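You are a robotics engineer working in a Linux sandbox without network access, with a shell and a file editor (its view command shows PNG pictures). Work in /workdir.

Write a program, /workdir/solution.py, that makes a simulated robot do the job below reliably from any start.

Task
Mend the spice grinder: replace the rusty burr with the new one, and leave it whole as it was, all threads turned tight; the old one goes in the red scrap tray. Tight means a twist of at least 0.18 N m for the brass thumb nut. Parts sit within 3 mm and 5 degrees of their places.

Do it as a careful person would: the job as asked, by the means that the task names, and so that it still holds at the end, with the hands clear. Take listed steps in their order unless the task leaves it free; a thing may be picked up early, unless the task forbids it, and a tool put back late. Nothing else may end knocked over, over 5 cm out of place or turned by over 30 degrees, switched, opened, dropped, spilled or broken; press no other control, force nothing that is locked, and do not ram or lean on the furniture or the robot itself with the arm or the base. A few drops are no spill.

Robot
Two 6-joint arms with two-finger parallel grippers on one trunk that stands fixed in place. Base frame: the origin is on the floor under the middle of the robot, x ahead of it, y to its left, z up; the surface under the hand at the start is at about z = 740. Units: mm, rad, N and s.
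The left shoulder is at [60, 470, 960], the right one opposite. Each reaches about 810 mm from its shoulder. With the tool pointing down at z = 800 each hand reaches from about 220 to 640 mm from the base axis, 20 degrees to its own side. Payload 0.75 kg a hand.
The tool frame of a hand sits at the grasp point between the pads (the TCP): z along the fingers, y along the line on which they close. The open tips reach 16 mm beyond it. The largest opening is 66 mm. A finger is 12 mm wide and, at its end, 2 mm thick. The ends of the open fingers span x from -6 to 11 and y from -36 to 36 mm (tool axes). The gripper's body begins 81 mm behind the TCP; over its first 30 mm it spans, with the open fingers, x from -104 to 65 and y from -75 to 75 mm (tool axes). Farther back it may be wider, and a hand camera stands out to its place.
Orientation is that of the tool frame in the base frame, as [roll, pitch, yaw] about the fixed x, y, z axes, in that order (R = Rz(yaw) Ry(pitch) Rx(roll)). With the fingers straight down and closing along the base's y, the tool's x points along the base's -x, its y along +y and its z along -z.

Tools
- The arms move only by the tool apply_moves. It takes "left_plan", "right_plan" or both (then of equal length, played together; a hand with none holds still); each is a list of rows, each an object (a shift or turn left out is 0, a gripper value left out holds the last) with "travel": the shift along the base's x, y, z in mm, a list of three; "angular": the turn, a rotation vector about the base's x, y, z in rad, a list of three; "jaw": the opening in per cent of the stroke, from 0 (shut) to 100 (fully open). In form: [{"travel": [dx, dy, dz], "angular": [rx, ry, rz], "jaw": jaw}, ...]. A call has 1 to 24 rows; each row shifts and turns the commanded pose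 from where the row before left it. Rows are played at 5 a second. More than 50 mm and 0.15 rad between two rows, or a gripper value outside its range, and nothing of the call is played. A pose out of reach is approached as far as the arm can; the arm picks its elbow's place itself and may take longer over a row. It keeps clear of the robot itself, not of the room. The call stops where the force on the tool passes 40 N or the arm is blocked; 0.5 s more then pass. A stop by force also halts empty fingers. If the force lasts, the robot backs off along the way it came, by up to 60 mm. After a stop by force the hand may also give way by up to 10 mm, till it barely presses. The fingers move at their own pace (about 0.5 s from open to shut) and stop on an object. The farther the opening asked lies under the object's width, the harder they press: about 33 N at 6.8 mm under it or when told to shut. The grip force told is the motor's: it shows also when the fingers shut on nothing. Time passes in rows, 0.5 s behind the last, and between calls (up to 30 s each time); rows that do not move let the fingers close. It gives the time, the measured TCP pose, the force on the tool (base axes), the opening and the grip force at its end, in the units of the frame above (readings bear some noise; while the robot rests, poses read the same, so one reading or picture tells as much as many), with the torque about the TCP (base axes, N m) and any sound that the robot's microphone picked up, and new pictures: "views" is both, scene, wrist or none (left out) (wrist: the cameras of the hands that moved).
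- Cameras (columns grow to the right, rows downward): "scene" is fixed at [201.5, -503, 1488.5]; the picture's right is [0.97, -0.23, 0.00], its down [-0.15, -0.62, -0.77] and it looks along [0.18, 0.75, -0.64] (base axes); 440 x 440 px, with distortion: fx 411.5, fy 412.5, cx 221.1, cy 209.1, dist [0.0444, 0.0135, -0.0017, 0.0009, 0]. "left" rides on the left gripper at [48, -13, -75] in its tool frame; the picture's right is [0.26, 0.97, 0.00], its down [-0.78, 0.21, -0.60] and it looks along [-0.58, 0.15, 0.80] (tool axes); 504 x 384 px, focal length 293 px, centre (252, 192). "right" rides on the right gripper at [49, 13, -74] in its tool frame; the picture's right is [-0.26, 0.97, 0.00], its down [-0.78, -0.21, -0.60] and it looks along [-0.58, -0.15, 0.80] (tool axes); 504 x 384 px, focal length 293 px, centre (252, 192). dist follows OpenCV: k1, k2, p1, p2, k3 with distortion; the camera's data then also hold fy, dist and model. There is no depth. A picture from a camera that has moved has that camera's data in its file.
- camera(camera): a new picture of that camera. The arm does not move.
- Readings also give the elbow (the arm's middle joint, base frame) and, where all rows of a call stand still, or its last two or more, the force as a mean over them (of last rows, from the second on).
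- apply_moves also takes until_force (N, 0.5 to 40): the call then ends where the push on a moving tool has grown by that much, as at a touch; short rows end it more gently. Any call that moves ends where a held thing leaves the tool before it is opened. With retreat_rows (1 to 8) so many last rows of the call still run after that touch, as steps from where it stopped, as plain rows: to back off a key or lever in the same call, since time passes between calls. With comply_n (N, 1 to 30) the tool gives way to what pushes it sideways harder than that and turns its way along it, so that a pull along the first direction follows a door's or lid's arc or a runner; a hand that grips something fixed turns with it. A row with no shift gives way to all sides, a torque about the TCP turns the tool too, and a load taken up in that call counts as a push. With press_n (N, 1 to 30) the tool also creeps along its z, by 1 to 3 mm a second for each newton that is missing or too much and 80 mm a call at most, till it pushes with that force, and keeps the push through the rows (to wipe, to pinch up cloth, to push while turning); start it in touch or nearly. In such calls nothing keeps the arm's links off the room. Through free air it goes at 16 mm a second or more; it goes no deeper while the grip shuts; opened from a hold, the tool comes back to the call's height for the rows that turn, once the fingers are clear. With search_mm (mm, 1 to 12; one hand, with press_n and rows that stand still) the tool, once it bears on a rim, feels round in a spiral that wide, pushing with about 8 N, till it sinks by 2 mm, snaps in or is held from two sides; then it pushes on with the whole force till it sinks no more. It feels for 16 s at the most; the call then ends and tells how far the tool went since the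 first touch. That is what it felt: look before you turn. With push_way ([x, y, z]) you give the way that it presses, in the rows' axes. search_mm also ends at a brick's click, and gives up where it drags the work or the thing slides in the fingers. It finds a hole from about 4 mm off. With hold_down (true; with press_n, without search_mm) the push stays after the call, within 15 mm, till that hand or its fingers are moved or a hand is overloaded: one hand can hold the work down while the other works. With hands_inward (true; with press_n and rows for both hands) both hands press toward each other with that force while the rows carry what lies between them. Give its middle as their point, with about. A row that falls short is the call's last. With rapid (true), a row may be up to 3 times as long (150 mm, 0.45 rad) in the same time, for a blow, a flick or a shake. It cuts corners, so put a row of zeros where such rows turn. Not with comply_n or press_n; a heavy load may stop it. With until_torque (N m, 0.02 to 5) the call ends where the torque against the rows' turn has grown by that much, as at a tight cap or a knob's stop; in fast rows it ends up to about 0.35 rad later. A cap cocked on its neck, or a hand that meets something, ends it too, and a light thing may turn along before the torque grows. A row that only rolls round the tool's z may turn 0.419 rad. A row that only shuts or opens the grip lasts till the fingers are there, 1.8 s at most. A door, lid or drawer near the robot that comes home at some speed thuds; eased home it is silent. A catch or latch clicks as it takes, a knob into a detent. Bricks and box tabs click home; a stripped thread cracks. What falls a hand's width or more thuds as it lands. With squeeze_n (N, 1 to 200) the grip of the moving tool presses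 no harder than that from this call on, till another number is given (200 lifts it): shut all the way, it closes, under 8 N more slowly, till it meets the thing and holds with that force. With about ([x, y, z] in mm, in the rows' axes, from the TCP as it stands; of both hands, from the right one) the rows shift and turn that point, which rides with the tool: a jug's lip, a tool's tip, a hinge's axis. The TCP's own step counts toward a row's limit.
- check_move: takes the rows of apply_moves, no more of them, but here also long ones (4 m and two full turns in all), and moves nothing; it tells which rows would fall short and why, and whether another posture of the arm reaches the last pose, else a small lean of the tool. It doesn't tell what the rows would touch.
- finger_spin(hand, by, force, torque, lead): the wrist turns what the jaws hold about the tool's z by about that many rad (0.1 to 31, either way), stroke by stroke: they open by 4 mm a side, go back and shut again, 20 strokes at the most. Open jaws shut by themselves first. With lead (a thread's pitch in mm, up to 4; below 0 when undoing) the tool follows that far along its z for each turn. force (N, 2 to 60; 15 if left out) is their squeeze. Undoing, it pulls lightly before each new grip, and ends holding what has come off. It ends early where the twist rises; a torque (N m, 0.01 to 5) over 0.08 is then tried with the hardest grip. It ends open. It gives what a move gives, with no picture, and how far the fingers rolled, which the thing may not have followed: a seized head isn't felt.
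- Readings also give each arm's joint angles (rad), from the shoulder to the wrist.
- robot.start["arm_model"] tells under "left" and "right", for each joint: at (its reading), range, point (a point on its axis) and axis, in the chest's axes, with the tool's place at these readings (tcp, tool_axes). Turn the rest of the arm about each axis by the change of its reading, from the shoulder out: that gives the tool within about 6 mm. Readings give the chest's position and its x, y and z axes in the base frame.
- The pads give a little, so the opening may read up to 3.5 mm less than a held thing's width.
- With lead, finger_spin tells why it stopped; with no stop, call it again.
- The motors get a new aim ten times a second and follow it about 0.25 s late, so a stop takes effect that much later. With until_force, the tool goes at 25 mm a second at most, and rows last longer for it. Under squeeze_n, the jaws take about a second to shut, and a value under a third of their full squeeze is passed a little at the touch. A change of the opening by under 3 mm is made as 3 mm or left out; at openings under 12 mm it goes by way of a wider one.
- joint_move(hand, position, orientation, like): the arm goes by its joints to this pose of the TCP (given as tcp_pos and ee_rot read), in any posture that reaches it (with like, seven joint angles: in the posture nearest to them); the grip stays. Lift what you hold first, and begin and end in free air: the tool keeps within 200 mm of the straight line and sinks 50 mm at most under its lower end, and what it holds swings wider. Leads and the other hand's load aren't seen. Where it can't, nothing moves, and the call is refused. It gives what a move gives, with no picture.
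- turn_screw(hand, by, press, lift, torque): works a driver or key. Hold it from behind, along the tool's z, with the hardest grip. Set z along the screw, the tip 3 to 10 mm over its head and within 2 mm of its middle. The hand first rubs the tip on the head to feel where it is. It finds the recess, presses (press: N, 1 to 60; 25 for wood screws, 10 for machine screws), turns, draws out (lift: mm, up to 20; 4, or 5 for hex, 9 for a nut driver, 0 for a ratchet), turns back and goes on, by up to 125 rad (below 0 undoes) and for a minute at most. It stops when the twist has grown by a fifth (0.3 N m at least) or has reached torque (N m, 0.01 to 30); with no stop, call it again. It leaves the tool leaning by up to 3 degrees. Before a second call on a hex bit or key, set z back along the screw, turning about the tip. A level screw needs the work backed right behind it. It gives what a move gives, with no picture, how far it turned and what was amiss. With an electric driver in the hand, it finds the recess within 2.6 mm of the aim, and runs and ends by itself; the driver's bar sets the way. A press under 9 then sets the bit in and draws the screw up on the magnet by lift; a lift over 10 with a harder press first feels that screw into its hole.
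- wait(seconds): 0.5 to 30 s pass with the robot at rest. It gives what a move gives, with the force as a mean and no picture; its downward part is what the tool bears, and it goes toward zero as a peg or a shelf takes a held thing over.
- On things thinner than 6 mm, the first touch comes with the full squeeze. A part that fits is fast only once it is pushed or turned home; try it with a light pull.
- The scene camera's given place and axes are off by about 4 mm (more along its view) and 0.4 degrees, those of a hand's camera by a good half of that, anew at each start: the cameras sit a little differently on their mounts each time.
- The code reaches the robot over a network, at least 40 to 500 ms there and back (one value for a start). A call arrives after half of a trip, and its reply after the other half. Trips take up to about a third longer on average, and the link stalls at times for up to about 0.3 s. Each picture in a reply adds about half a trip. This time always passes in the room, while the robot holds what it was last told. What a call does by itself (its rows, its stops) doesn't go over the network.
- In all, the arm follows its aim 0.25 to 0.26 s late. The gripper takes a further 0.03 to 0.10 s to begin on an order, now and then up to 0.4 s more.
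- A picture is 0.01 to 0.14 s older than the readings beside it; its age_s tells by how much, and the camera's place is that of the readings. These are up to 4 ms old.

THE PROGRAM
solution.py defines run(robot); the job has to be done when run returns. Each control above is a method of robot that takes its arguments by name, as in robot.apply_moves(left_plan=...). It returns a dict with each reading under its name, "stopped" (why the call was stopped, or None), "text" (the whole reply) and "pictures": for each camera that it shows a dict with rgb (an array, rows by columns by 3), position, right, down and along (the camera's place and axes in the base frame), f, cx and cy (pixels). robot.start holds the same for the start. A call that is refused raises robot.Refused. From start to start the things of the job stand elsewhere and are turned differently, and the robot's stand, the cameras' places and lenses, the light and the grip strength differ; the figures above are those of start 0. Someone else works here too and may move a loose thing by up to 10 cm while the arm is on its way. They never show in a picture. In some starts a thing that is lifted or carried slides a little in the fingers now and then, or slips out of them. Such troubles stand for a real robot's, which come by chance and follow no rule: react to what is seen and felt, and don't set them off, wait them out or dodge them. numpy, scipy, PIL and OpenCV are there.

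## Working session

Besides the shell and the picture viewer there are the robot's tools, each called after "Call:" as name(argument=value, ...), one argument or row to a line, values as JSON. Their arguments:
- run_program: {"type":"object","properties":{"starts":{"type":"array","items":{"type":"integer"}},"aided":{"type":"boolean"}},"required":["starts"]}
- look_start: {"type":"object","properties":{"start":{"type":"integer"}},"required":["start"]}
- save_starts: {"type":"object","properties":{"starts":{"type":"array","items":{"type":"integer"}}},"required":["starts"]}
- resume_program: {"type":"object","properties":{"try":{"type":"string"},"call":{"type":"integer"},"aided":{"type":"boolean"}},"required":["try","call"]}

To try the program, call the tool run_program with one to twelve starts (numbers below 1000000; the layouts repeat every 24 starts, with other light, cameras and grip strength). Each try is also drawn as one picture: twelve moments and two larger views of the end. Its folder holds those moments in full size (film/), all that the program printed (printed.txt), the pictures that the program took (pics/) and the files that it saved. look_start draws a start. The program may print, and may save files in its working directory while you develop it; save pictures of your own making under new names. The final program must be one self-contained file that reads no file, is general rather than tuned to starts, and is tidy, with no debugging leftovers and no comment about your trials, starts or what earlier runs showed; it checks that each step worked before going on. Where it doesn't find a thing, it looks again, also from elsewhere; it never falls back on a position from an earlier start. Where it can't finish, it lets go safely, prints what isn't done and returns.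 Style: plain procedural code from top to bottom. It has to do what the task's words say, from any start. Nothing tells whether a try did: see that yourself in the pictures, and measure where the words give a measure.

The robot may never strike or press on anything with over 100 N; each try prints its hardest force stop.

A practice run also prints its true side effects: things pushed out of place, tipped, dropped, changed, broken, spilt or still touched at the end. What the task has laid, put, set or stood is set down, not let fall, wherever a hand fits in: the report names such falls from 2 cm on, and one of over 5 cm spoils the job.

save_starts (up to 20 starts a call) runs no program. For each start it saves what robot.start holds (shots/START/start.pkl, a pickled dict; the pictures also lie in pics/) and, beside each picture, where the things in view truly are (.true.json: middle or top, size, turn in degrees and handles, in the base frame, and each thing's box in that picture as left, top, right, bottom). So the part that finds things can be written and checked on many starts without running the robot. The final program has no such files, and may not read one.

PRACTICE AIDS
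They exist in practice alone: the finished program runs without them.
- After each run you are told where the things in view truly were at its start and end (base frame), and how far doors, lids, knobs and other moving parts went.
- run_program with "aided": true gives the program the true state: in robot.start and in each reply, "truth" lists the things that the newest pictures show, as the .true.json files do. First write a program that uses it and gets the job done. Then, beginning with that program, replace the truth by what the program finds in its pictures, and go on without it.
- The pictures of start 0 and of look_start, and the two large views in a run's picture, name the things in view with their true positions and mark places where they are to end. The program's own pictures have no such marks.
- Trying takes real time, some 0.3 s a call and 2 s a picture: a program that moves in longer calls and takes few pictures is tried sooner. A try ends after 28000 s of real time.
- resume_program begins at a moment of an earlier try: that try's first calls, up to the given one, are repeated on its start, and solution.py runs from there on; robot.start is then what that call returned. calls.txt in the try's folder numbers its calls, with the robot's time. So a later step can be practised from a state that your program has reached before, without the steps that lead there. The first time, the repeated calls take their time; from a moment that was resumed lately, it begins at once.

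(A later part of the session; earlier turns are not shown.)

View /workdir/runs/045_start109/film.png

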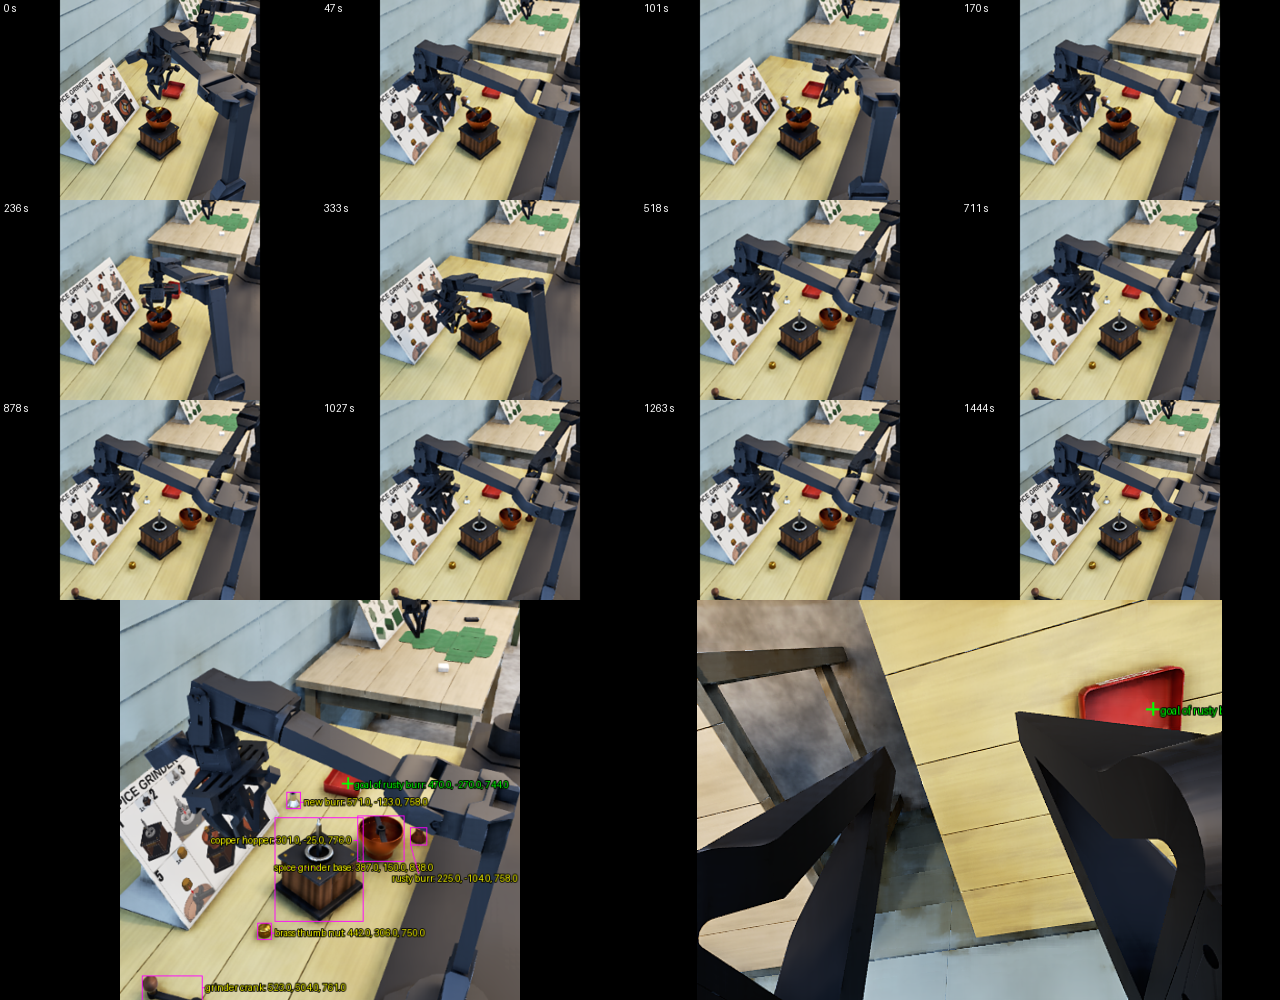

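```bash
cd /workdir; cat src/z_dev.py src/x2.py src/xrun.py src/x6.py; cat src/e_plan.py src/c_arm.py; wc -l runs/045_start109/calls.txt; ls runs/045_start109/pics | wc -l
```

```text
# ================= dev harness
import pickle, time, traceback, os, builtins
np.set_printoptions(precision=1, suppress=True, linewidth=200)
DEV = SimpleNamespace(calls=0, job=None, views=[], t0=time.time(), truth={}, t=0, quiet=False, n='', log=None, hook=None)
def log(*a):
    if DEV.log is None: DEV.log = open('log.txt', 'w')
    builtins.print(*a, file=DEV.log, flush=True)
def print(*a):
    if 'slipped' in a[0]: return log('PRINT', *a)
    log('PRINT', *a); builtins.print(*a)
class Rec:
    def __init__(s, r): s.r = r; s.start = r.start; s.Refused = r.Refused
    def __getattr__(s, n):
        def f(**k):
            dropped = DEV.hook(n, k) if DEV.hook else False
            r = getattr(s.r, n)(**k)
            if dropped: r = dict(r); r['stopped'] = 'the held thing left the tool (practice drop)'
            DEV.calls += 1; DEV.last = r; DEV.kw = k; DEV.t = r.get('t', DEV.t); DEV.n = n
            for t in r.get('truth', []): DEV.truth[t['name']] = t
            if r.get('stopped'): log('   STOP', DEV.calls, r['stopped'])
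            for l in r['text'].split('\n'):
                if not any(l.startswith(p) for p in ('left_', 'right_', 't:', 'chest', 'truth', 'left joints allow', 'right joints allow')) and n != 'camera' and l.strip() and l != r.get('stopped'): log('   TEXT', DEV.calls, l[:300])
            return r
        return f
_take = take_readings
def take_readings(arm, reply):
    _take(arm, reply)
    if DEV.job is not None and 'joint_move' in DEV.n: note(arm)
_play = play
def play(arm, aims, *a, **k):
    _play(arm, aims, *a, **k); note(arm)
def note(arm):
    if DEV.job is not None and not DEV.quiet:
        import sys
        T = tool(arm); s = ''
        f = sys._getframe(1); names = []
        while f and len(names) < 3:
            if f.f_code.co_name not in ('play', 'move', 'f', 'take_readings'): names.append(f.f_code.co_name)
            f = f.f_back
        if arm.held and DEV.job.base.pose is not None:
            P = inv(DEV.job.base.pose) @ arm.held.pose
            if norm(P[:2, 3]) < 30: s = f'rel {P[:3, 3]} {np.degrees([-P[1, 2], P[0, 2], yaw_of(P)])}'
        log(f'{DEV.calls:4d} {DEV.t:6.1f} {arm.name[0]} {"/".join(names[:2])} {T[:3, 3]} q5 {arm.angles[5]:.2f} w {arm.width} F {arm.force} M {(arm.moment*100).round().astype(int)} sl {(lag_of(arm)*1000).round().astype(int) if hasattr(arm, "aim") else 0}', s)
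_view_of = view_of
def view_of(arm, picture):
    v = _view_of(arm, picture); v.call = DEV.calls
    j = DEV.job
    lean = SimpleNamespace(**vars(v)); lean.rgb = v.rgb.astype(np.uint8); lean.hues = None
    DEV.views.append(dict(view=lean, call=DEV.calls, fits=[], truth=dict(DEV.truth), things={t.name: (None if t.pose is None else t.pose.copy(), t.place) for t in j.things}, offsets=arm.offsets.copy(), mount=arm.mount.copy(), eye=v.eye.copy()))
    if arm.held:
        for n, t in DEV.truth.items():
            if 'centre' in t and arm.held.name.split()[-1] in n and (arm.held.name in n or 'burr' not in n):
                h = arm.held; c = carry(h.pose, (h.low + h.high) / 2)
                b = DEV.truth.get('spice grinder base'); off = np.r_[np.array(b['centre'][:2]) - j.base.pose[:2, 3], 0]
                DEV.err = np.array(t['centre']) - c - off; DEV.views[-1]['err'] = DEV.err; DEV.views[-1]['grip'] = arm.grip.copy(); DEV.views[-1]['held'] = h.name
                log('       T', n, DEV.err, 'tool', DEV.err @ tool(arm)[:3, :3], f"yaw {(t['yaw'] - np.degrees(yaw_of(h.pose)) + 180) % 360 - 180:.1f} tilt {t['tilt']} vs {np.degrees(tilt_of(h.pose)):.1f}")
    return v
_fit = fit
def fit(view, scene, others, pivot, spread, *a, **k):
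    m, share = _fit(view, scene, others, pivot, spread, *a, **k)
    name = [t.name for t in DEV.job.things if any(s is scene[0][0] for s in [t.solids] + [l.solids for l in t.lies])]
    d = inv(pivot) @ m @ pivot
    log(f'       fit {view.call} {name} share {share:.2f} moved {d[:3, 3]} {np.degrees(gap(np.eye(4), d)[3:])}')
    for v in DEV.views:
        if v['call'] == view.call and v['view'].arm is view.arm: v['view'].eye = view.eye; v['fits'].append(dict(scene=scene, others=others, motion=m, share=share, eye=view.eye.copy(), pivot=pivot, spread=spread, name=name))
    return m, share
def strip(job):
    rs = [a.robot for a in job.arms]
    for a in job.arms: a.robot = None
    job.robot = None
    return rs
def snapshot(job, name):
    rs = strip(job); pickle.dump(job, open(f'state_{DEV.calls}.pkl', 'wb'))
    for a, r in zip(job.arms, rs): a.robot = job.robot = r
    log(f'== {name}: call {DEV.calls} t {DEV.t} real {time.time()-DEV.t0:.0f} cpu {time.process_time():.0f}')
    for t in job.things:
        if t.pose is not None: log('      S', t.name, t.place, t.pose[:3, 3], f'yaw {np.degrees(yaw_of(t.pose)):.1f} tilt {np.degrees(tilt_of(t.pose)):.1f}')
    for a in job.arms: log('      S', a.name, np.degrees(a.offsets), a.mount[:3], np.degrees(a.mount[3:]))
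    truth('')
def truth(*names):
    for n, t in DEV.truth.items():
        if 'centre' in t and any(k in n for k in names): log('       TT', n, t['centre'], t['yaw'], t['tilt'], t['foot_top_z'])
def dump():
    if DEV.job is None: return
    strip(DEV.job)
    for v in DEV.views: v['view'].rgb = v['view'].rgb.astype(np.uint8); v['view'].hues = None
    pickle.dump(DEV.views, open('views.pkl', 'wb'))
def fresh(robot):
    job = make_things(); job.arms = [make_arm(robot, n) for n in ('left', 'right')]; DEV.job = job; job.robot = robot
    return job
def load(robot, path):
    job = pickle.load(open(path, 'rb')); DEV.calls = int(path.split('_')[-1][:-4]); new = make_things()
    for a, b in zip(job.things, new.things):
        vars(a).update({k: v for k, v in vars(b).items() if k not in ('pose', 'place')})
    for k, v in vars(new).items():
        if k not in vars(job): setattr(job, k, v)
    for a in job.arms: a.robot = job.robot = robot
    job.base.lie.folds = 4
    for t in job.things:
        if t.lies and t.pose is not None: t.lie = min(t.lies, key=lambda l: norm(l.pose[2, :3] - t.pose[2, :3]))
    DEV.job = job
    return job
def dev_run(robot, body):
    try: body(Rec(robot))
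    except Exception as e:
        log(traceback.format_exc()); builtins.print('EXC', DEV.calls, repr(e))
        if DEV.job is not None: snapshot(DEV.job, 'exception')
    dump()
_find_lost = find_lost
def find_lost(job, part):
    snapshot(job, 'lost ' + part.name); log('   LOST at', part.pose[:3, 3] - job.base.pose[:3, 3])
    builtins.print('lost', DEV.calls, part.name, (part.pose[:3, 3] - job.base.pose[:3, 3]).round())
    _find_lost(job, part)
    snapshot(job, 'found ' + part.name)
    t = ([t for n, t in DEV.truth.items() if part.name in n and 'centre' in t] + [dict(centre=0, tilt=0)])[0]
    builtins.print('found', DEV.calls, part.name, part.place, middle_of(part).round(), round(np.degrees(tilt_of(part.pose))), t['centre'], t['tilt'])
STEPS = (('nut', 'table'), ('crank', 'table'), ('hopper', 'table'), ('old', 'tray'), ('new', 'grinder'), ('hopper', 'grinder'), ('crank', 'grinder'), ('nut', 'grinder'))
def steps(job, first=0, last=8):
    for name, where in STEPS[first:last]:
        part = getattr(job, name); persist(job, 14, deliver, part, where); snapshot(job, 'done ' + part.name)
_make_things = make_things
def make_things():
    DEV.job = job = _make_things(); job.arms = []
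    return job
_deliver = deliver
def deliver(job, part, where):
    ok = _deliver(job, part, where)
    if ok: snapshot(job, 'done ' + part.name)
    return ok
_bearings = get_bearings
def get_bearings(job):
    _bearings(job); snapshot(job, 'bearings'); return True
_withdraw = withdraw
def withdraw(job):
    snapshot(job, 'before end'); _withdraw(job); snapshot(job, 'end')
_run = run
def run(robot): dev_run(robot, _run)
def tell(job, part, tag):
    t = [t for n, t in DEV.truth.items() if part.name in n and 'centre' in t][0]
    b = DEV.truth['spice grinder base']
    rel = (np.array(t['centre']) - np.r_[b['centre'][:2], TABLE]) @ upright((0, 0, 0), np.radians(b['yaw']))[:3, :3]
    builtins.print(tag, DEV.calls, part.name, rel.round(), t['tilt'])
def state_for(robot):
    import glob
    best = []
    for p in STATES:
        j = pickle.load(open(p, 'rb'))
        best.append((sum(norm(a.read[:3, 3] - robot.start[a.name + '_tcp_pos']) for a in j.arms), p))
    return min(best)[1]
STATES = ['/workdir/runs/' + p for p in ('030_start61/state_172.pkl', '030_start63/state_171.pkl', '030_start64/state_163.pkl', '031_start75/state_452.pkl')]
_spot = spot_loose_nut
def spot_loose_nut(job):
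    s = _spot(job); tell(job, job.nut, 'spot ' + str(s)); return s
def get_bearings(job): return True
def run(robot):
    def body(robot):
        job = load(robot, state_for(robot))
        steps = [(job.nut, 'grinder')] if job.old.place == 'tray' else [(job.nut, 'table'), (job.crank, 'table'), (job.hopper, 'table')]
        mend(job, steps); tell(job, job.nut, 'after'); snapshot(job, 'done')
    dev_run(robot, body)
# ---------------------------------------------------------------- keeping clear of things

def obstacles(job, but=()):
    """Boxes round the things that stand about, as (pose, low, high)."""
    boxes = [(item.pose, item.low, item.high) for item in job.things
             if item.pose is not None and item.place not in ("hand", "lost")
             and item.name not in but]
    if job.base.pose is not None and "shaft" not in but:
        boxes.append((job.base.pose, (-6, -6, 100), (6, 6, STUD_TOP)))
    return boxes


def distance(points, boxes):
    """How far each point lies from the nearest box."""
    far = np.full(len(points), 1e3)
    for pose, low, high in boxes:
        local = carry(inv(pose), points)
        far = np.minimum(far, norm(local - np.clip(local, low, high), axis=1))
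    return far


def room_at(job, points):
    """How far the points lie inside the part of the table that is known to be free."""
    index = np.round((points[:, :2] - GRID[0, 0, :2]) / 5).astype(int)
    return job.room[tuple(np.clip(index, 0, np.array(job.room.shape) - 1).T)]


def clearance(job, arm, pose, width, but=()):
    """The least gap round the fingers, the gripper and the forearm, taken as balls.

    Whatever stands beyond the free part of the table is taken to rise steeply from its edge.
    """
    balls = [(x, side * (width / 2 + y), z, radius) for x, y, z, radius
             in ((3, 1, 12, 5), (2, 4, -2, 9), (0, 9, -20, 14), (0, 17, -45, 20))
             for side in (-1, 1)]
    balls += [(x, y, -96, 17) for x in np.linspace(-89, 50, 7) for y in np.linspace(-60, 60, 6)]
    balls = np.array(balls + [(*arm.camera[:3, 3], 24), (0, 0, -140, 50), (0, 0, -WRIST, 50)])
    points = carry(pose, balls[:, :3])
    elbow = carry(forward(arm, solve(arm, pose), 2) @ inv(arm.end), arm.points[2])
    points = np.vstack([points, np.linspace(points[-1], elbow, 8)])
    height = points[:, 2] - TABLE
    beyond = np.where((points[:, 0] > 400) & (height < 300),
                      0.9 * room_at(job, points) + 0.45 * height, np.inf)
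    height[:4] = np.inf             # the fingertips may go down to the table
    gaps = np.minimum.reduce([distance(points, obstacles(job, but)), height, beyond])
    return (gaps - np.r_[balls[:, 3], [35] * 8]).min()


def passes(job, arm, pose):
    """Whether the arm and what it holds keep well clear of things in this pose."""
    if arm.held:
        bulk = list(product(*np.linspace(arm.held.low, arm.held.high, 5).T))
        if distance(carry(pose @ arm.grip, bulk), obstacles(job)).min() < 17:
            return False
    return clearance(job, arm, pose, arm.width) > 12


def travel(job, arm, goal):
    """Go to a pose over whatever stands in the way, with a held part no higher than need be."""
    start = tool(arm)
    floor = (min if arm.held else max)(start[2, 3], goal[2, 3])
    ends = [within_reach(arm, raised(pose, floor - pose[2, 3])) for pose in (start, goal)]
    poses = ends[:1] + [forward(arm, angles)
                        for angles in course(arm, *ends, 25 if arm.held else 40)]
    lifts = np.zeros(len(poses))
    for index, pose in enumerate(poses):
        while (floor + lifts[index] < TABLE + 340
               and not passes(job, arm, raised(pose, lifts[index]))):
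            lifts[index] += 15
    lifts[[0, -1]] = start[2, 3] - floor, goal[2, 3] - floor
    spots = np.array(poses)[:, :2, 3]
    lifts = [(lifts - 2 * np.maximum(0, norm(spots - spot, axis=1) - 40)).max() for spot in spots]
    path = [raised(pose, lift) for pose, lift in zip(poses, lifts)]
    move(arm, *[pose for pose in path if min(apart(pose, start), apart(pose, goal)) > 5], goal)
    if arm.stopped or apart(tool(arm), within_reach(arm, goal)) > 40:
        raise Trouble(f"the {arm.name} arm was stopped on its way")


def outlook(arm, swing=0.0, radius=300.0):
    """A high pose from which the hand's camera overlooks a sector of the table."""
    way = -arm.side * swing
    place = arm.points[1][:2] + radius * np.array([np.cos(way), np.sin(way)])
    return pointing_down((*place, TABLE + 480 - 0.3 * radius), way, -0.17 * (radius < 400))


def use(job, arm):
    """Clear the other arm out of the way of this one."""
    for other in job.arms:
        if other is not arm and apart(tool(other), outlook(other)) > 40:
            travel(job, other, outlook(other))


def viewpoint(job, arm, point, near, swing=0.0, roll=0.0, pitch=0.0):
    """A pose from which the camera sees a point, as near and as steep as reach allows."""
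    for away, more in product((near, near + 70, near + 140, near + 220), (0, 0.2, 0.4, 0.6, 0.8)):
        pose = pointing_down(point, bearing(arm, point) + swing, max(pitch, more))
        pose = pose @ frame(turn=(0, 0, roll)) @ frame((0.17 * away, 0, -away))
        if reachable(arm, pose) and clearance(job, arm, pose, STROKE) > 30:
            return pose
    return None


# ---------------------------------------------------------------- the arms

def make_arm(robot, name):
    start, model = robot.start, robot.start["arm_model"][name]
    chest, end = np.eye(4), np.eye(4)
    chest[:3, :3], chest[:3, 3] = np.transpose(start["chest axes"]), start["chest position"]
    end[:3, :3] = Rotation.from_matrix(np.transpose(model["tool_axes"])).as_matrix()
    end[:3, 3] = model["tcp"]
    axes = np.array(model["axis"])[JOINTS] @ chest[:3, :3].T
    arm = SimpleNamespace(
        robot=robot, name=name, side=1 if name == "left" else -1,
        at=np.array(model["at"])[JOINTS], limits=np.array(model["range"])[JOINTS],
        axes=axes / norm(axes, axis=1)[:, None], end=chest @ end,
        points=carry(chest, np.array(model["point"])[JOINTS]),
        offsets=np.zeros(6), mount=np.zeros(6), slack=np.zeros(6), held=None, grip=None)
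    take_readings(arm, start)
    picture, camera = start["pictures"][name], np.eye(4)
    camera[:3, :3] = Rotation.from_matrix(
        np.column_stack([picture["right"], picture["down"], picture["along"]])).as_matrix()
    camera[:3, 3] = picture["position"]
    arm.camera, arm.aim = inv(arm.read) @ camera, arm.read
    reset_aim(arm)
    return arm


def reset_aim(arm):
    """Command the pose that is read, so that the commanded pose is known from here on."""
    try:
        reply = arm.robot.joint_move(
            hand=arm.name, position=arm.read[:3, 3].tolist(), like=arm.posture,
            orientation=Rotation.from_matrix(arm.read[:3, :3]).as_euler("xyz").tolist())
    except arm.robot.Refused:
        return
    arm.aim, arm.slack = arm.read, np.zeros(6)
    take_readings(arm, reply)


def take_readings(arm, reply):
    key = arm.name + "_"
    turn = Rotation.from_euler("xyz", reply[key + "ee_rot"]).as_rotvec()
    arm.read = frame(reply[key + "tcp_pos"], turn)
    arm.posture = list(reply[key + "joint angles"])
    arm.angles = np.array(arm.posture)[JOINTS]
    arm.force, arm.moment = np.array(reply[key + "wrist_force"]), np.array(reply[key + "moment"])
    arm.width, arm.stopped = reply[key + "width"], reply.get("stopped")
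    if arm.held:
        arm.held.pose = tool(arm) @ arm.grip


def forward(arm, angles, joints=6):
    """The tool's pose at these joint angles."""
    pose = np.eye(4)
    for j in range(joints):
        pose = pose @ turned_about(arm.points[j], arm.axes[j] * (angles[j] - arm.at[j]))
    return pose @ arm.end


def tool(arm, moment=None):
    """Where the tool truly is, or was in a picture: the readings with the joints' offsets."""
    moment = moment or arm
    return (forward(arm, moment.angles + arm.offsets) @ inv(forward(arm, moment.angles))
            @ moment.read)


def stretch(arm, pose):
    return norm(carry(pose, (0, 0, -WRIST)) - arm.points[1])


def solve(arm, pose):
    """Joint angles for a tool pose, with the elbow up and the wrist bent down."""
    shoulder, elbow = arm.points[1], arm.points[2]
    upper, fore = elbow - shoulder, carry(arm.end, (0, 0, -WRIST)) - elbow
    bend = (stretch(arm, pose) ** 2 - upper @ upper - fore @ fore) / (2 * norm(upper) * norm(fore))
    bent = angle_about(arm.axes[2], upper, fore)
    angles = arm.at.copy()
    angles[1] = 0.8                 # leaning forward, so that the arm turns to face the pose
    angles[2] += np.sign(bent) * np.arccos(np.clip(bend, -1, 1)) - bent
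    for j, column in ((0, None), (1, None), (3, 2), (4, 2), (5, 0)):
        now = forward(arm, angles)
        axis = (forward(arm, angles, j) @ inv(arm.end))[:3, :3] @ arm.axes[j]
        start, goal = (carry(p, (0, 0, -WRIST)) - shoulder if column is None else p[:3, column]
                       for p in (now, pose))
        angles[j] += angle_about(axis, start, goal)
    return (angles + np.pi) % (2 * np.pi) - np.pi


def reachable(arm, pose):
    if not 230 < stretch(arm, pose) <= REACH:
        return False
    angles = solve(arm, pose) - arm.offsets
    inside = (arm.limits[:, 0] + MARGINS < angles) & (angles < arm.limits[:, 1] - MARGINS)
    return inside.all() and abs(angles[3]) < 1.5 and angles[4] > 0.3


def bearing(arm, point):
    return np.arctan2(point[1] - arm.points[1][1], point[0] - arm.points[1][0])


def within_reach(arm, pose):
    """The pose, leaned toward the shoulder about the held part's foot as far as reach demands."""
    pivot = (pose @ arm.grip if arm.held else pose)[:3, 3]
    way = bearing(arm, pivot)
    lean = turned_about(pivot, 0.005 * np.array([np.sin(way), -np.cos(way), 0]))
    for _ in range(120):
        if stretch(arm, pose) <= REACH:
            break
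        pose = lean @ pose
    return pose


def lag_of(arm):
    """How far gravity and friction keep each joint from its aim."""
    return solve(arm, arm.aim) - solve(arm, arm.read)


def play(arm, aims, jaw=None, **options):
    """Lead the commanded pose through the aims, a row each, and note where it is left."""
    for first in range(0, len(aims), 24):
        path, lag = [arm.aim] + aims[first:first + 24], lag_of(arm)
        rows = [{"travel": step[:3].round(4).tolist(), "angular": step[3:].round(6).tolist(),
                 **({} if jaw is None else {"jaw": jaw})} for step in map(gap, path, path[1:])]
        reply = arm.robot.apply_moves(**{arm.name + "_plan": rows}, **options)
        take_readings(arm, reply)
        arm.aim, cut_short = path[-1], arm.stopped or "out of reach" in reply["text"]
        if cut_short:
            arm.aim, arm.slack = forward(arm, solve(arm, arm.read) + lag), np.zeros(6)
        if arm.held and (arm.width < arm.held.lie.width - 8
                         or "left the tool" in (arm.stopped or "")):
            part, arm.held, part.place = arm.held, None, "lost"
            raise Trouble(f"the {part.name} slipped out of the fingers")
        if cut_short:
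            break


def set_jaw(arm, width):
    play(arm, [arm.aim] * 2, min(100.0, 100 * width / STROKE))


def ease(arm):
    """Take back the push with which the hand bears down."""
    for _ in range(4):
        if arm.force[2] < 2.5:
            break
        play(arm, between(arm.aim, raised(arm.aim, 1.2 * arm.force[2]), 2))


def course(arm, start, goal, step, least=2):
    """Joint angles along a straight line, the tool turning the way its joints allow."""
    first, last = solve(arm, start), solve(arm, goal)
    turn = max(abs(last - first).max(), norm(gap(start, goal)[3:]))
    count = int(max(least, np.ceil(apart(start, goal) / step), np.ceil(turn / 0.1)))
    angles = []
    for share in np.arange(1, count + 1) / count:
        pose = forward(arm, first + share * (last - first))
        pose[:3, 3] = start[:3, 3] + share * (goal[:3, 3] - start[:3, 3])
        angles.append(solve(arm, within_reach(arm, pose)))
    return angles


def move(arm, *goals, step=40, **options):
    """Go through poses, aiming each joint ahead by part of what friction holds it back."""
    start, sag, aims = tool(arm), lag_of(arm) - arm.slack, [arm.aim]
    before = solve(arm, start)
    for number, goal in enumerate(goals, 1):
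        goal = within_reach(arm, goal)
        for angles in course(arm, start, goal, step, 1 + (number == len(goals))):
            ahead = 0.7 * FRICTION * np.sign(angles - before)
            arm.slack = arm.slack + 0.4 * (abs(angles - before) > 1e-3) * (ahead - arm.slack)
            aims += between(aims[-1], forward(arm, angles - arm.offsets + sag + arm.slack))
            before = angles
        start = goal
    play(arm, aims[1:], **options)


def between(start, goal, least=1):
    """Poses from one to another, no farther apart than a row may go."""
    step = gap(start, goal)
    count = max(least, int(max(norm(step[:3]) / 49, norm(step[3:]) / 0.145)) + 1)
    return [shifted(start, step * row / count) for row in range(1, count + 1)]


def nudge(arm, step, **options):
    """A small shift and turn, with part of the friction taken up in joints that reverse."""
    now, lag, slack = tool(arm), lag_of(arm), arm.slack
    wanted = solve(arm, shifted(now, step)) - solve(arm, now)
    turning = abs(wanted) > np.array([1, 1, 1, 2, 1, 3]) * 0.7e-3
    ahead = wanted + 0.3 * turning * (FRICTION * np.sign(wanted) - slack)
    play(arm, between(arm.aim, forward(arm, solve(arm, arm.aim) + ahead), 3), **options)
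    arm.slack = np.clip(slack + lag_of(arm) - lag, -FRICTION, FRICTION)


def settle(arm, goal, tolerance=0.8, tries=5):
    """Bring the tool onto a pose, minding its height less than the rest and pressing on nothing."""
    goal = within_reach(arm, goal)
    for _ in range(tries):
        if arm.force[2] > 5:
            ease(arm)
            goal = raised(goal, max(0, tool(arm)[2, 3] + 1 - goal[2, 3]))
        error = gap(tool(arm), goal)
        if norm(error * (1, 1, 0.4, 50, 50, 25)) < tolerance:
            break
        if norm(error[:3]) > 6 or norm(error[3:]) > 0.05:
            move(arm, goal, step=10)
        else:
            nudge(arm, 0.7 * error)


1000 runs/045_start109/calls.txt
362
```

```bash
cd /workdir/runs/045_start109; sed -n 255,345p calls.txt | cut -c1-220; ls pics | grep png | sed -n 45,90p | tr '\n' ' '
```

```text
255 481.1 s apply_moves
256 482.3 s apply_moves
257 483.6 s apply_moves
258 484.8 s apply_moves
259 485.7 s apply_moves
260 485.9 s camera
261 487.7 s apply_moves
262 489.5 s apply_moves
263 490.8 s apply_moves
264 491.7 s joint_move
265 492.6 s apply_moves
266 492.7 s camera
267 494.2 s apply_moves
268 495.5 s apply_moves
269 496.9 s apply_moves
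270 498.1 s apply_moves
271 499.4 s apply_moves
272 500.3 s apply_moves
273 500.4 s camera
274 502.3 s apply_moves
275 504.1 s apply_moves
276 505.2 s apply_moves
277 506.1 s joint_move
278 506.9 s apply_moves
279 507.1 s camera
280 508.6 s apply_moves
281 509.9 s apply_moves
282 510.8 s apply_moves
283 511.6 s apply_moves
284 511.8 s camera
285 513.6 s apply_moves
286 515.4 s apply_moves
287 516.5 s apply_moves
288 517.3 s joint_move
289 518.2 s apply_moves
290 518.4 s camera
291 520.9 s apply_moves
292 523.0 s apply_moves
293 523.9 s apply_moves
294 524.0 s camera
295 528.1 s apply_moves
296 529.0 s apply_moves
297 529.1 s camera
298 534.9 s apply_moves
299 536.9 s apply_moves
300 537.8 s apply_moves
301 538.0 s camera
302 544.0 s apply_moves
303 544.8 s apply_moves
304 545.0 s camera
305 547.3 s apply_moves
306 548.8 s apply_moves
307 549.7 s joint_move
308 550.6 s apply_moves
309 550.7 s camera
310 552.2 s apply_moves
311 553.5 s apply_moves
312 554.7 s apply_moves
313 556.0 s apply_moves
314 556.8 s apply_moves
315 557.0 s camera
316 558.8 s apply_moves
317 560.5 s apply_moves
318 561.6 s apply_moves
319 562.5 s joint_move
320 563.4 s apply_moves
321 563.5 s camera
322 565.0 s apply_moves
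323 566.3 s apply_moves
324 567.5 s apply_moves
325 569.0 s apply_moves
326 569.9 s apply_moves
327 570.0 s camera
328 571.9 s apply_moves
329 573.5 s apply_moves
330 574.6 s apply_moves
331 575.5 s joint_move
332 576.4 s apply_moves
333 576.6 s camera
334 578.1 s apply_moves
335 579.4 s apply_moves
336 580.6 s apply_moves
337 581.9 s apply_moves
338 583.2 s apply_moves
339 584.1 s apply_moves
340 584.2 s camera
341 586.1 s apply_moves
342 587.8 s apply_moves
343 588.9 s apply_moves
344 589.8 s joint_move
345 590.7 s apply_moves
218_left.png 224_left.png 240_left.png 244_left.png 264_left.png 270_left.png 292_right.png 298_right.png 305_right.png 312_right.png 318_right.png 323_right.png 330_right.png 334_right.png 337_right.png 341_right.png 344_right.png 350_right.png 356_right.png 362_right.png 368_right.png 375_right.png 382_right.png 388_right.png 394_right.png 399_right.png 403_right.png 407_right.png 410_right.png 415_right.png 420_right.png 428_right.png 434_right.png 441_right.png 447_right.png 451_right.png 455_right.png 459_right.png 462_right.png 467_right.png 473_right.png 479_right.png 485_right.png 496_right.png 502_right.png 508_right.png 
```

```bash
cd /workdir; cat src/a_geo.py | sed -n 1,110p; cat mont.py ov.py lg.sh; cat src/build.sh
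```

```text
"""Mend the spice grinder: take it apart, swap the burr and build it up again.

Things are found by matching solid models of them to the hand cameras' pictures. The grinder
also serves as the gauge that tells how far each arm's joints lie from their readings.
Poses are 4 x 4 matrices in the base frame; units are mm, rad and N.
"""
from itertools import product
from types import SimpleNamespace

import cv2
import numpy as np
from scipy.ndimage import gaussian_filter1d
from scipy.spatial import ConvexHull
from scipy.spatial.transform import Rotation

TABLE = 740.0           # height of the table top
WRIST = 200.0           # the wrist's centre lies this far behind the TCP
REACH = 597.0           # and is kept within this distance of the shoulder
STROKE = 66.0           # widest opening of the fingers
PAD = (2.5, 0, 7.5)     # the point of the tool at which the pads best hold a part
STUD_TOP = 196.0        # heights on the grinder: the end of the threaded stud,
SHOULDER = 182.0        # the end of the square shaft below it,
NUT_FREE = 190.3        # and where the nut's thread lets go
PITCH = 1.0             # of that thread
TRAY_FLOOR = 4.0        # height of the scrap tray's floor
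SWING = 5.2             # how far the wrist turns the nut in one stroke
TWIST = 0.32            # N m read on the nut when it is tight, the wrist's friction included
PITCHES = np.linspace(-0.63, 0.87, 11)                      # of the tool, over a lying part
LEANS = (0, 0.15, 0.3, 0.45, 0.6, 0.68, 0.75, 0.82)         # and over a standing one
JOINTS = [0, 1, 3, 4, 5, 6]                                 # the readings that are real joints
MARGINS = np.array([12, 5, 12, 12, 12, 12]) * 1e-2          # how far each keeps from its stops
FRICTION = np.array([6, 11, 10.5, 8, 1.5, 5.5]) * 1e-3      # how far each joint trails its aim
GRID = np.stack(np.meshgrid(np.arange(100, 860, 5.0), np.arange(-800, 800, 5.0), [TABLE],
                            indexing="ij"), -1)[:, :, 0]    # the spots of the table that are mapped


class Trouble(Exception):
    """A step did not work out, but may if it is tried again; the text says what is amiss."""


class DeadEnd(Exception):
    """A step cannot be done."""


# ---------------------------------------------------------------- poses and fitting

inv = np.linalg.inv
norm = np.linalg.norm


def frame(place=(0, 0, 0), turn=(0, 0, 0)):
    pose = np.eye(4)
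    pose[:3, :3] = cv2.Rodrigues(np.array(turn, float))[0]
    pose[:3, 3] = place
    return pose


def upright(place, yaw):
    return frame(place, (0, 0, yaw))


TURNS = [upright((0, 0, 0), step * np.pi / 12) for step in range(24)]


def pointing_down(place, yaw, pitch=0.0):
    """A tool pose whose fingers point down, swung by pitch toward the bearing yaw."""
    return upright(place, yaw) @ frame(turn=(0, np.pi - pitch, 0))


def raised(pose, height):
    return frame((0, 0, height)) @ pose


def drawn_back(pose, length):
    return pose @ frame((0, 0, -length))


def turned_about(point, turn):
    return frame(point, turn) @ frame(-np.asarray(point))


def carry(pose, points):
    return np.asarray(points, float) @ pose[:3, :3].T + pose[:3, 3]


def gap(start, goal):
    """The shift and the turn, in base axes, that lead from one pose to another."""
    turn = Rotation.from_matrix(goal[:3, :3] @ start[:3, :3].T).as_rotvec()
    return np.r_[goal[:3, 3] - start[:3, 3], turn]


def apart(one, other):
    return norm(one[:3, 3] - other[:3, 3])


def shifted(pose, step):
    """The pose that such a shift and turn lead to."""
    return frame(step[:3]) @ turned_about(pose[:3, 3], step[3:]) @ pose


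def yaw_of(pose):
    return np.arctan2(pose[1, 0], pose[0, 0])


def tilt_of(pose):
    return np.arccos(np.clip(pose[2, 2], -1, 1))


def angle_about(axis, start, goal):
    return np.arctan2(axis @ np.cross(start, goal), start @ goal - (start @ axis) * (goal @ axis))
import sys,glob
from PIL import Image, ImageDraw
out=sys.argv[1]; cols=int(sys.argv[2]); sc=float(sys.argv[3]); fs=sys.argv[4:]
ims=[Image.open(f).convert('RGB') for f in fs]
w=int(max(i.width for i in ims)*sc);h=int(max(i.height for i in ims)*sc)
W=Image.new('RGB',(w*cols,h*((len(ims)+cols-1)//cols)))
for j,(i,f) in enumerate(zip(ims,fs)):
    i=i.resize((int(i.width*sc),int(i.height*sc)),Image.LANCZOS)
    ImageDraw.Draw(i).text((3,3),f.split('/')[-1],fill=(0,255,255))
    W.paste(i,(w*(j%cols),h*(j//cols)))
W.save(out)
exec(open('/workdir/off.py').read())
# ov.py run scale cols call[:fit] ...
V={v['call']:v for v in views_of(sys.argv[1])}; sc=float(sys.argv[2]); cols=int(sys.argv[3]); ims=[]
for a in sys.argv[4:]:
    v=V[int(a)]; view=v['view']; view.eye=v['eye']
    im=overlay(view,[],scale=sc); last={}
    for f in v['fits']: last[tuple(f['name'])]=f
    for k,f in enumerate(last.values()):
        view.eye=f['eye']; sc_=moved(f['scene'],f['motion'])
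        P,_=outline(view.eye,sc_); s=pixels(view,P); d=carry(inv(view.eye),P)[:,2]
        met,_=cast(view.eye,list(sc_)+list(f['others']),rays(view,s))
        for p in s[(met>d-3)&in_sight(view,s)]: cv2.circle(im,tuple(((p+0.5)*sc-0.5).round().astype(int)),0,[(0,255,0),(255,255,0),(255,0,255)][k%3],-1)
        cv2.putText(im,f"{f['name']} {f['share']:.2f}",(3,30+14*k),0,0.45,(255,255,0))
    cv2.putText(im,a,(3,14),0,0.5,(255,255,0)); ims.append(im)
while len(ims)%cols: ims.append(ims[0]*0)
cv2.imwrite('/tmp/ov.png',np.vstack([np.hstack(ims[i:i+cols]) for i in range(0,len(ims),cols)]))
#!/bin/bash
# lg.sh run from to : compact log
awk -v a=$2 -v b=$3 '{ if ($1 ~ /^[0-9]+$/) c=$1; if (c>=a && c<=b) print }' runs/$1/log.txt | grep -v -E "^ +(S|TT) " | sed -E 's/\[ +/[/g; s/ +\]/]/g; s/ +/ /g; s/\. / /g; s/\.\]/]/g; s/^ //' | sed -E "s/ sl \[[^]]*\]//" | cut -c1-${4:-200}
#!/bin/bash
cd /workdir/src; cat [a-y]_*.py > lib.py; if [ -n "$1" ]; then cat lib.py z_dev.py "$@" > ../solution.py; else cp lib.py ../solution.py; fi; python3 -m pyflakes ../solution.py 2>/dev/null; python3 -m py_compile ../solution.py
```

```bash
cd /workdir; P=runs/045_start109/pics; python3 mont.py /tmp/m.png 3 0.8 $P/{264_left,270_left,292_right,298_right,305_right,312_right,318_right,323_right,330_right,334_right,337_right,341_right}.png
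```

```text
(no output)
```

View /tmp/m.png

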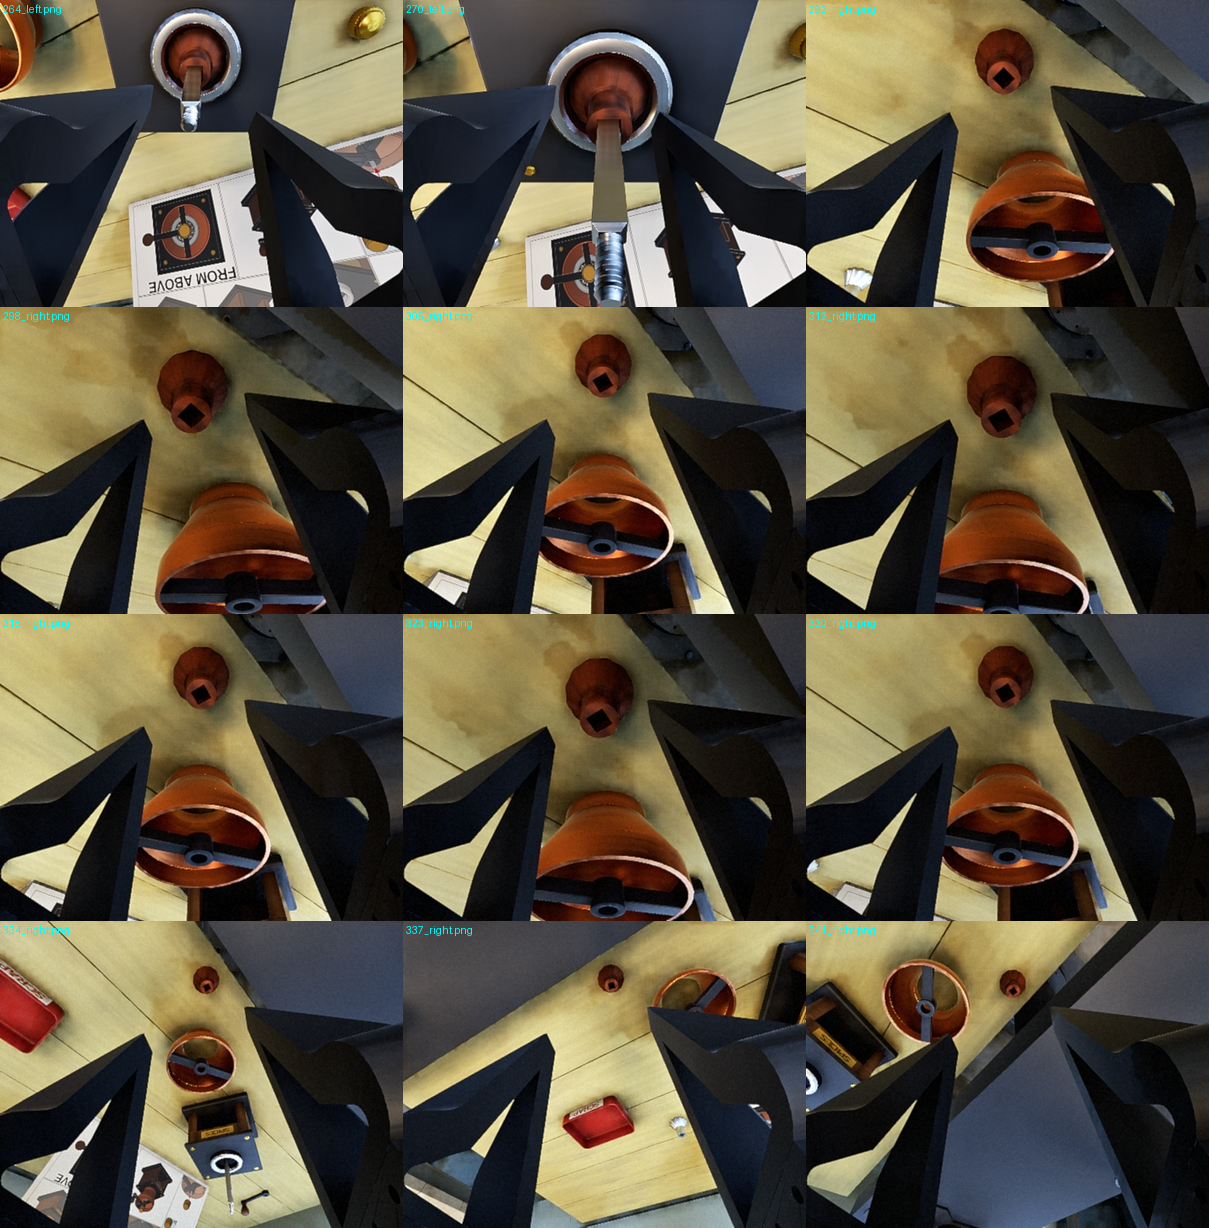

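```bash
cd /workdir; cp solution.py /tmp/solution_045.py; cp -r src src_v6; cd src; cat x2.py; cat xrun.py; cat > x7.py <<'EOF'
_persist = persist
def persist(job, tries, step, *what):
    return _persist(job, min(tries, 3), step, *what)
EOF
./build.sh x7.py x2.py xrun.py; tail -40 ../solution.py
```

```text
_find_lost = find_lost
def find_lost(job, part):
    snapshot(job, 'lost ' + part.name); log('   LOST at', part.pose[:3, 3] - job.base.pose[:3, 3])
    builtins.print('lost', DEV.calls, part.name, (part.pose[:3, 3] - job.base.pose[:3, 3]).round())
    _find_lost(job, part)
    snapshot(job, 'found ' + part.name)
    t = ([t for n, t in DEV.truth.items() if part.name in n and 'centre' in t] + [dict(centre=0, tilt=0)])[0]
    builtins.print('found', DEV.calls, part.name, part.place, middle_of(part).round(), round(np.degrees(tilt_of(part.pose))), t['centre'], t['tilt'])
STEPS = (('nut', 'table'), ('crank', 'table'), ('hopper', 'table'), ('old', 'tray'), ('new', 'grinder'), ('hopper', 'grinder'), ('crank', 'grinder'), ('nut', 'grinder'))
def steps(job, first=0, last=8):
    for name, where in STEPS[first:last]:
        part = getattr(job, name); persist(job, 14, deliver, part, where); snapshot(job, 'done ' + part.name)
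_make_things = make_things
def make_things():
    DEV.job = job = _make_things(); job.arms = []
    return job
_deliver = deliver
def deliver(job, part, where):
    ok = _deliver(job, part, where)
    if ok: snapshot(job, 'done ' + part.name)
    return ok
_bearings = get_bearings
def get_bearings(job):
    _bearings(job); snapshot(job, 'bearings'); return True
_withdraw = withdraw
def withdraw(job):
    snapshot(job, 'before end'); _withdraw(job); snapshot(job, 'end')
_run = run
def run(robot): dev_run(robot, _run)
    DEV.job = job
    return job
def dev_run(robot, body):
    try: body(Rec(robot))
    except Exception as e:
        log(traceback.format_exc()); builtins.print('EXC', DEV.calls, repr(e))
        if DEV.job is not None: snapshot(DEV.job, 'exception')
    dump()
_persist = persist
def persist(job, tries, step, *what):
    return _persist(job, min(tries, 3), step, *what)
_find_lost = find_lost
def find_lost(job, part):
    snapshot(job, 'lost ' + part.name); log('   LOST at', part.pose[:3, 3] - job.base.pose[:3, 3])
    builtins.print('lost', DEV.calls, part.name, (part.pose[:3, 3] - job.base.pose[:3, 3]).round())
    _find_lost(job, part)
    snapshot(job, 'found ' + part.name)
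    t = ([t for n, t in DEV.truth.items() if part.name in n and 'centre' in t] + [dict(centre=0, tilt=0)])[0]
    builtins.print('found', DEV.calls, part.name, part.place, middle_of(part).round(), round(np.degrees(tilt_of(part.pose))), t['centre'], t['tilt'])
STEPS = (('nut', 'table'), ('crank', 'table'), ('hopper', 'table'), ('old', 'tray'), ('new', 'grinder'), ('hopper', 'grinder'), ('crank', 'grinder'), ('nut', 'grinder'))
def steps(job, first=0, last=8):
    for name, where in STEPS[first:last]:
        part = getattr(job, name); persist(job, 14, deliver, part, where); snapshot(job, 'done ' + part.name)
_make_things = make_things
def make_things():
    DEV.job = job = _make_things(); job.arms = []
    return job
_deliver = deliver
def deliver(job, part, where):
    ok = _deliver(job, part, where)
    if ok: snapshot(job, 'done ' + part.name)
    return ok
_bearings = get_bearings
def get_bearings(job):
    _bearings(job); snapshot(job, 'bearings'); return True
_withdraw = withdraw
def withdraw(job):
    snapshot(job, 'before end'); _withdraw(job); snapshot(job, 'end')
_run = run
def run(robot): dev_run(robot, _run)
```

Call:
run_program(
  starts=[109],
  aided=true,
)

```text
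start 109: the program ran to its end; ended at 992 s after 592 calls; force stops 0; side effects: none; picture: runs/046_start109/film.png
truly, at the start (base frame, mm): spice grinder base middle [389.0, 151.0, 838.0], turned -20.0 degrees; new burr middle [571.0, -123.0, 758.0], turned 47.0 degrees; copper hopper middle [389.0, 151.0, 876.0], turned -20.0 degrees; grinder crank middle [430.0, 136.0, 933.0], turned -20.0 degrees; brass thumb nut middle [389.0, 151.0, 934.0], turned -20.0 degrees; rusty burr middle [389.0, 151.0, 858.0], turned -20.0 degrees; scrap top [470.0, -270.0, 744.0], turned -90.0 degrees; leaflet middle [681.0, 147.0, 873.0], turned -90.0 degrees; red scrap tray middle [470.0, -270.0, 755.0], turned -90.0 degrees
truly, at the end (base frame, mm): spice grinder base middle [386.0, 150.0, 838.0], turned -23.0 degrees; new burr middle [386.0, 150.0, 858.0], turned 158.0 degrees; copper hopper middle [386.0, 150.0, 876.0], turned -24.0 degrees; grinder crank middle [426.0, 134.0, 933.0], turned -23.0 degrees; brass thumb nut middle [386.0, 150.0, 934.0], turned -40.0 degrees; rusty burr middle [469.0, -270.0, 762.0], turned 151.0 degrees; scrap top [470.0, -270.0, 744.0], turned -90.0 degrees
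the fingers did not get round the rusty burr; trying again
lost 265 rusty burr [-159. -249.   -0.]
found 278 rusty burr table [312. -92. 758.] 0 [308.0, -95.0, 758.0] 0
```

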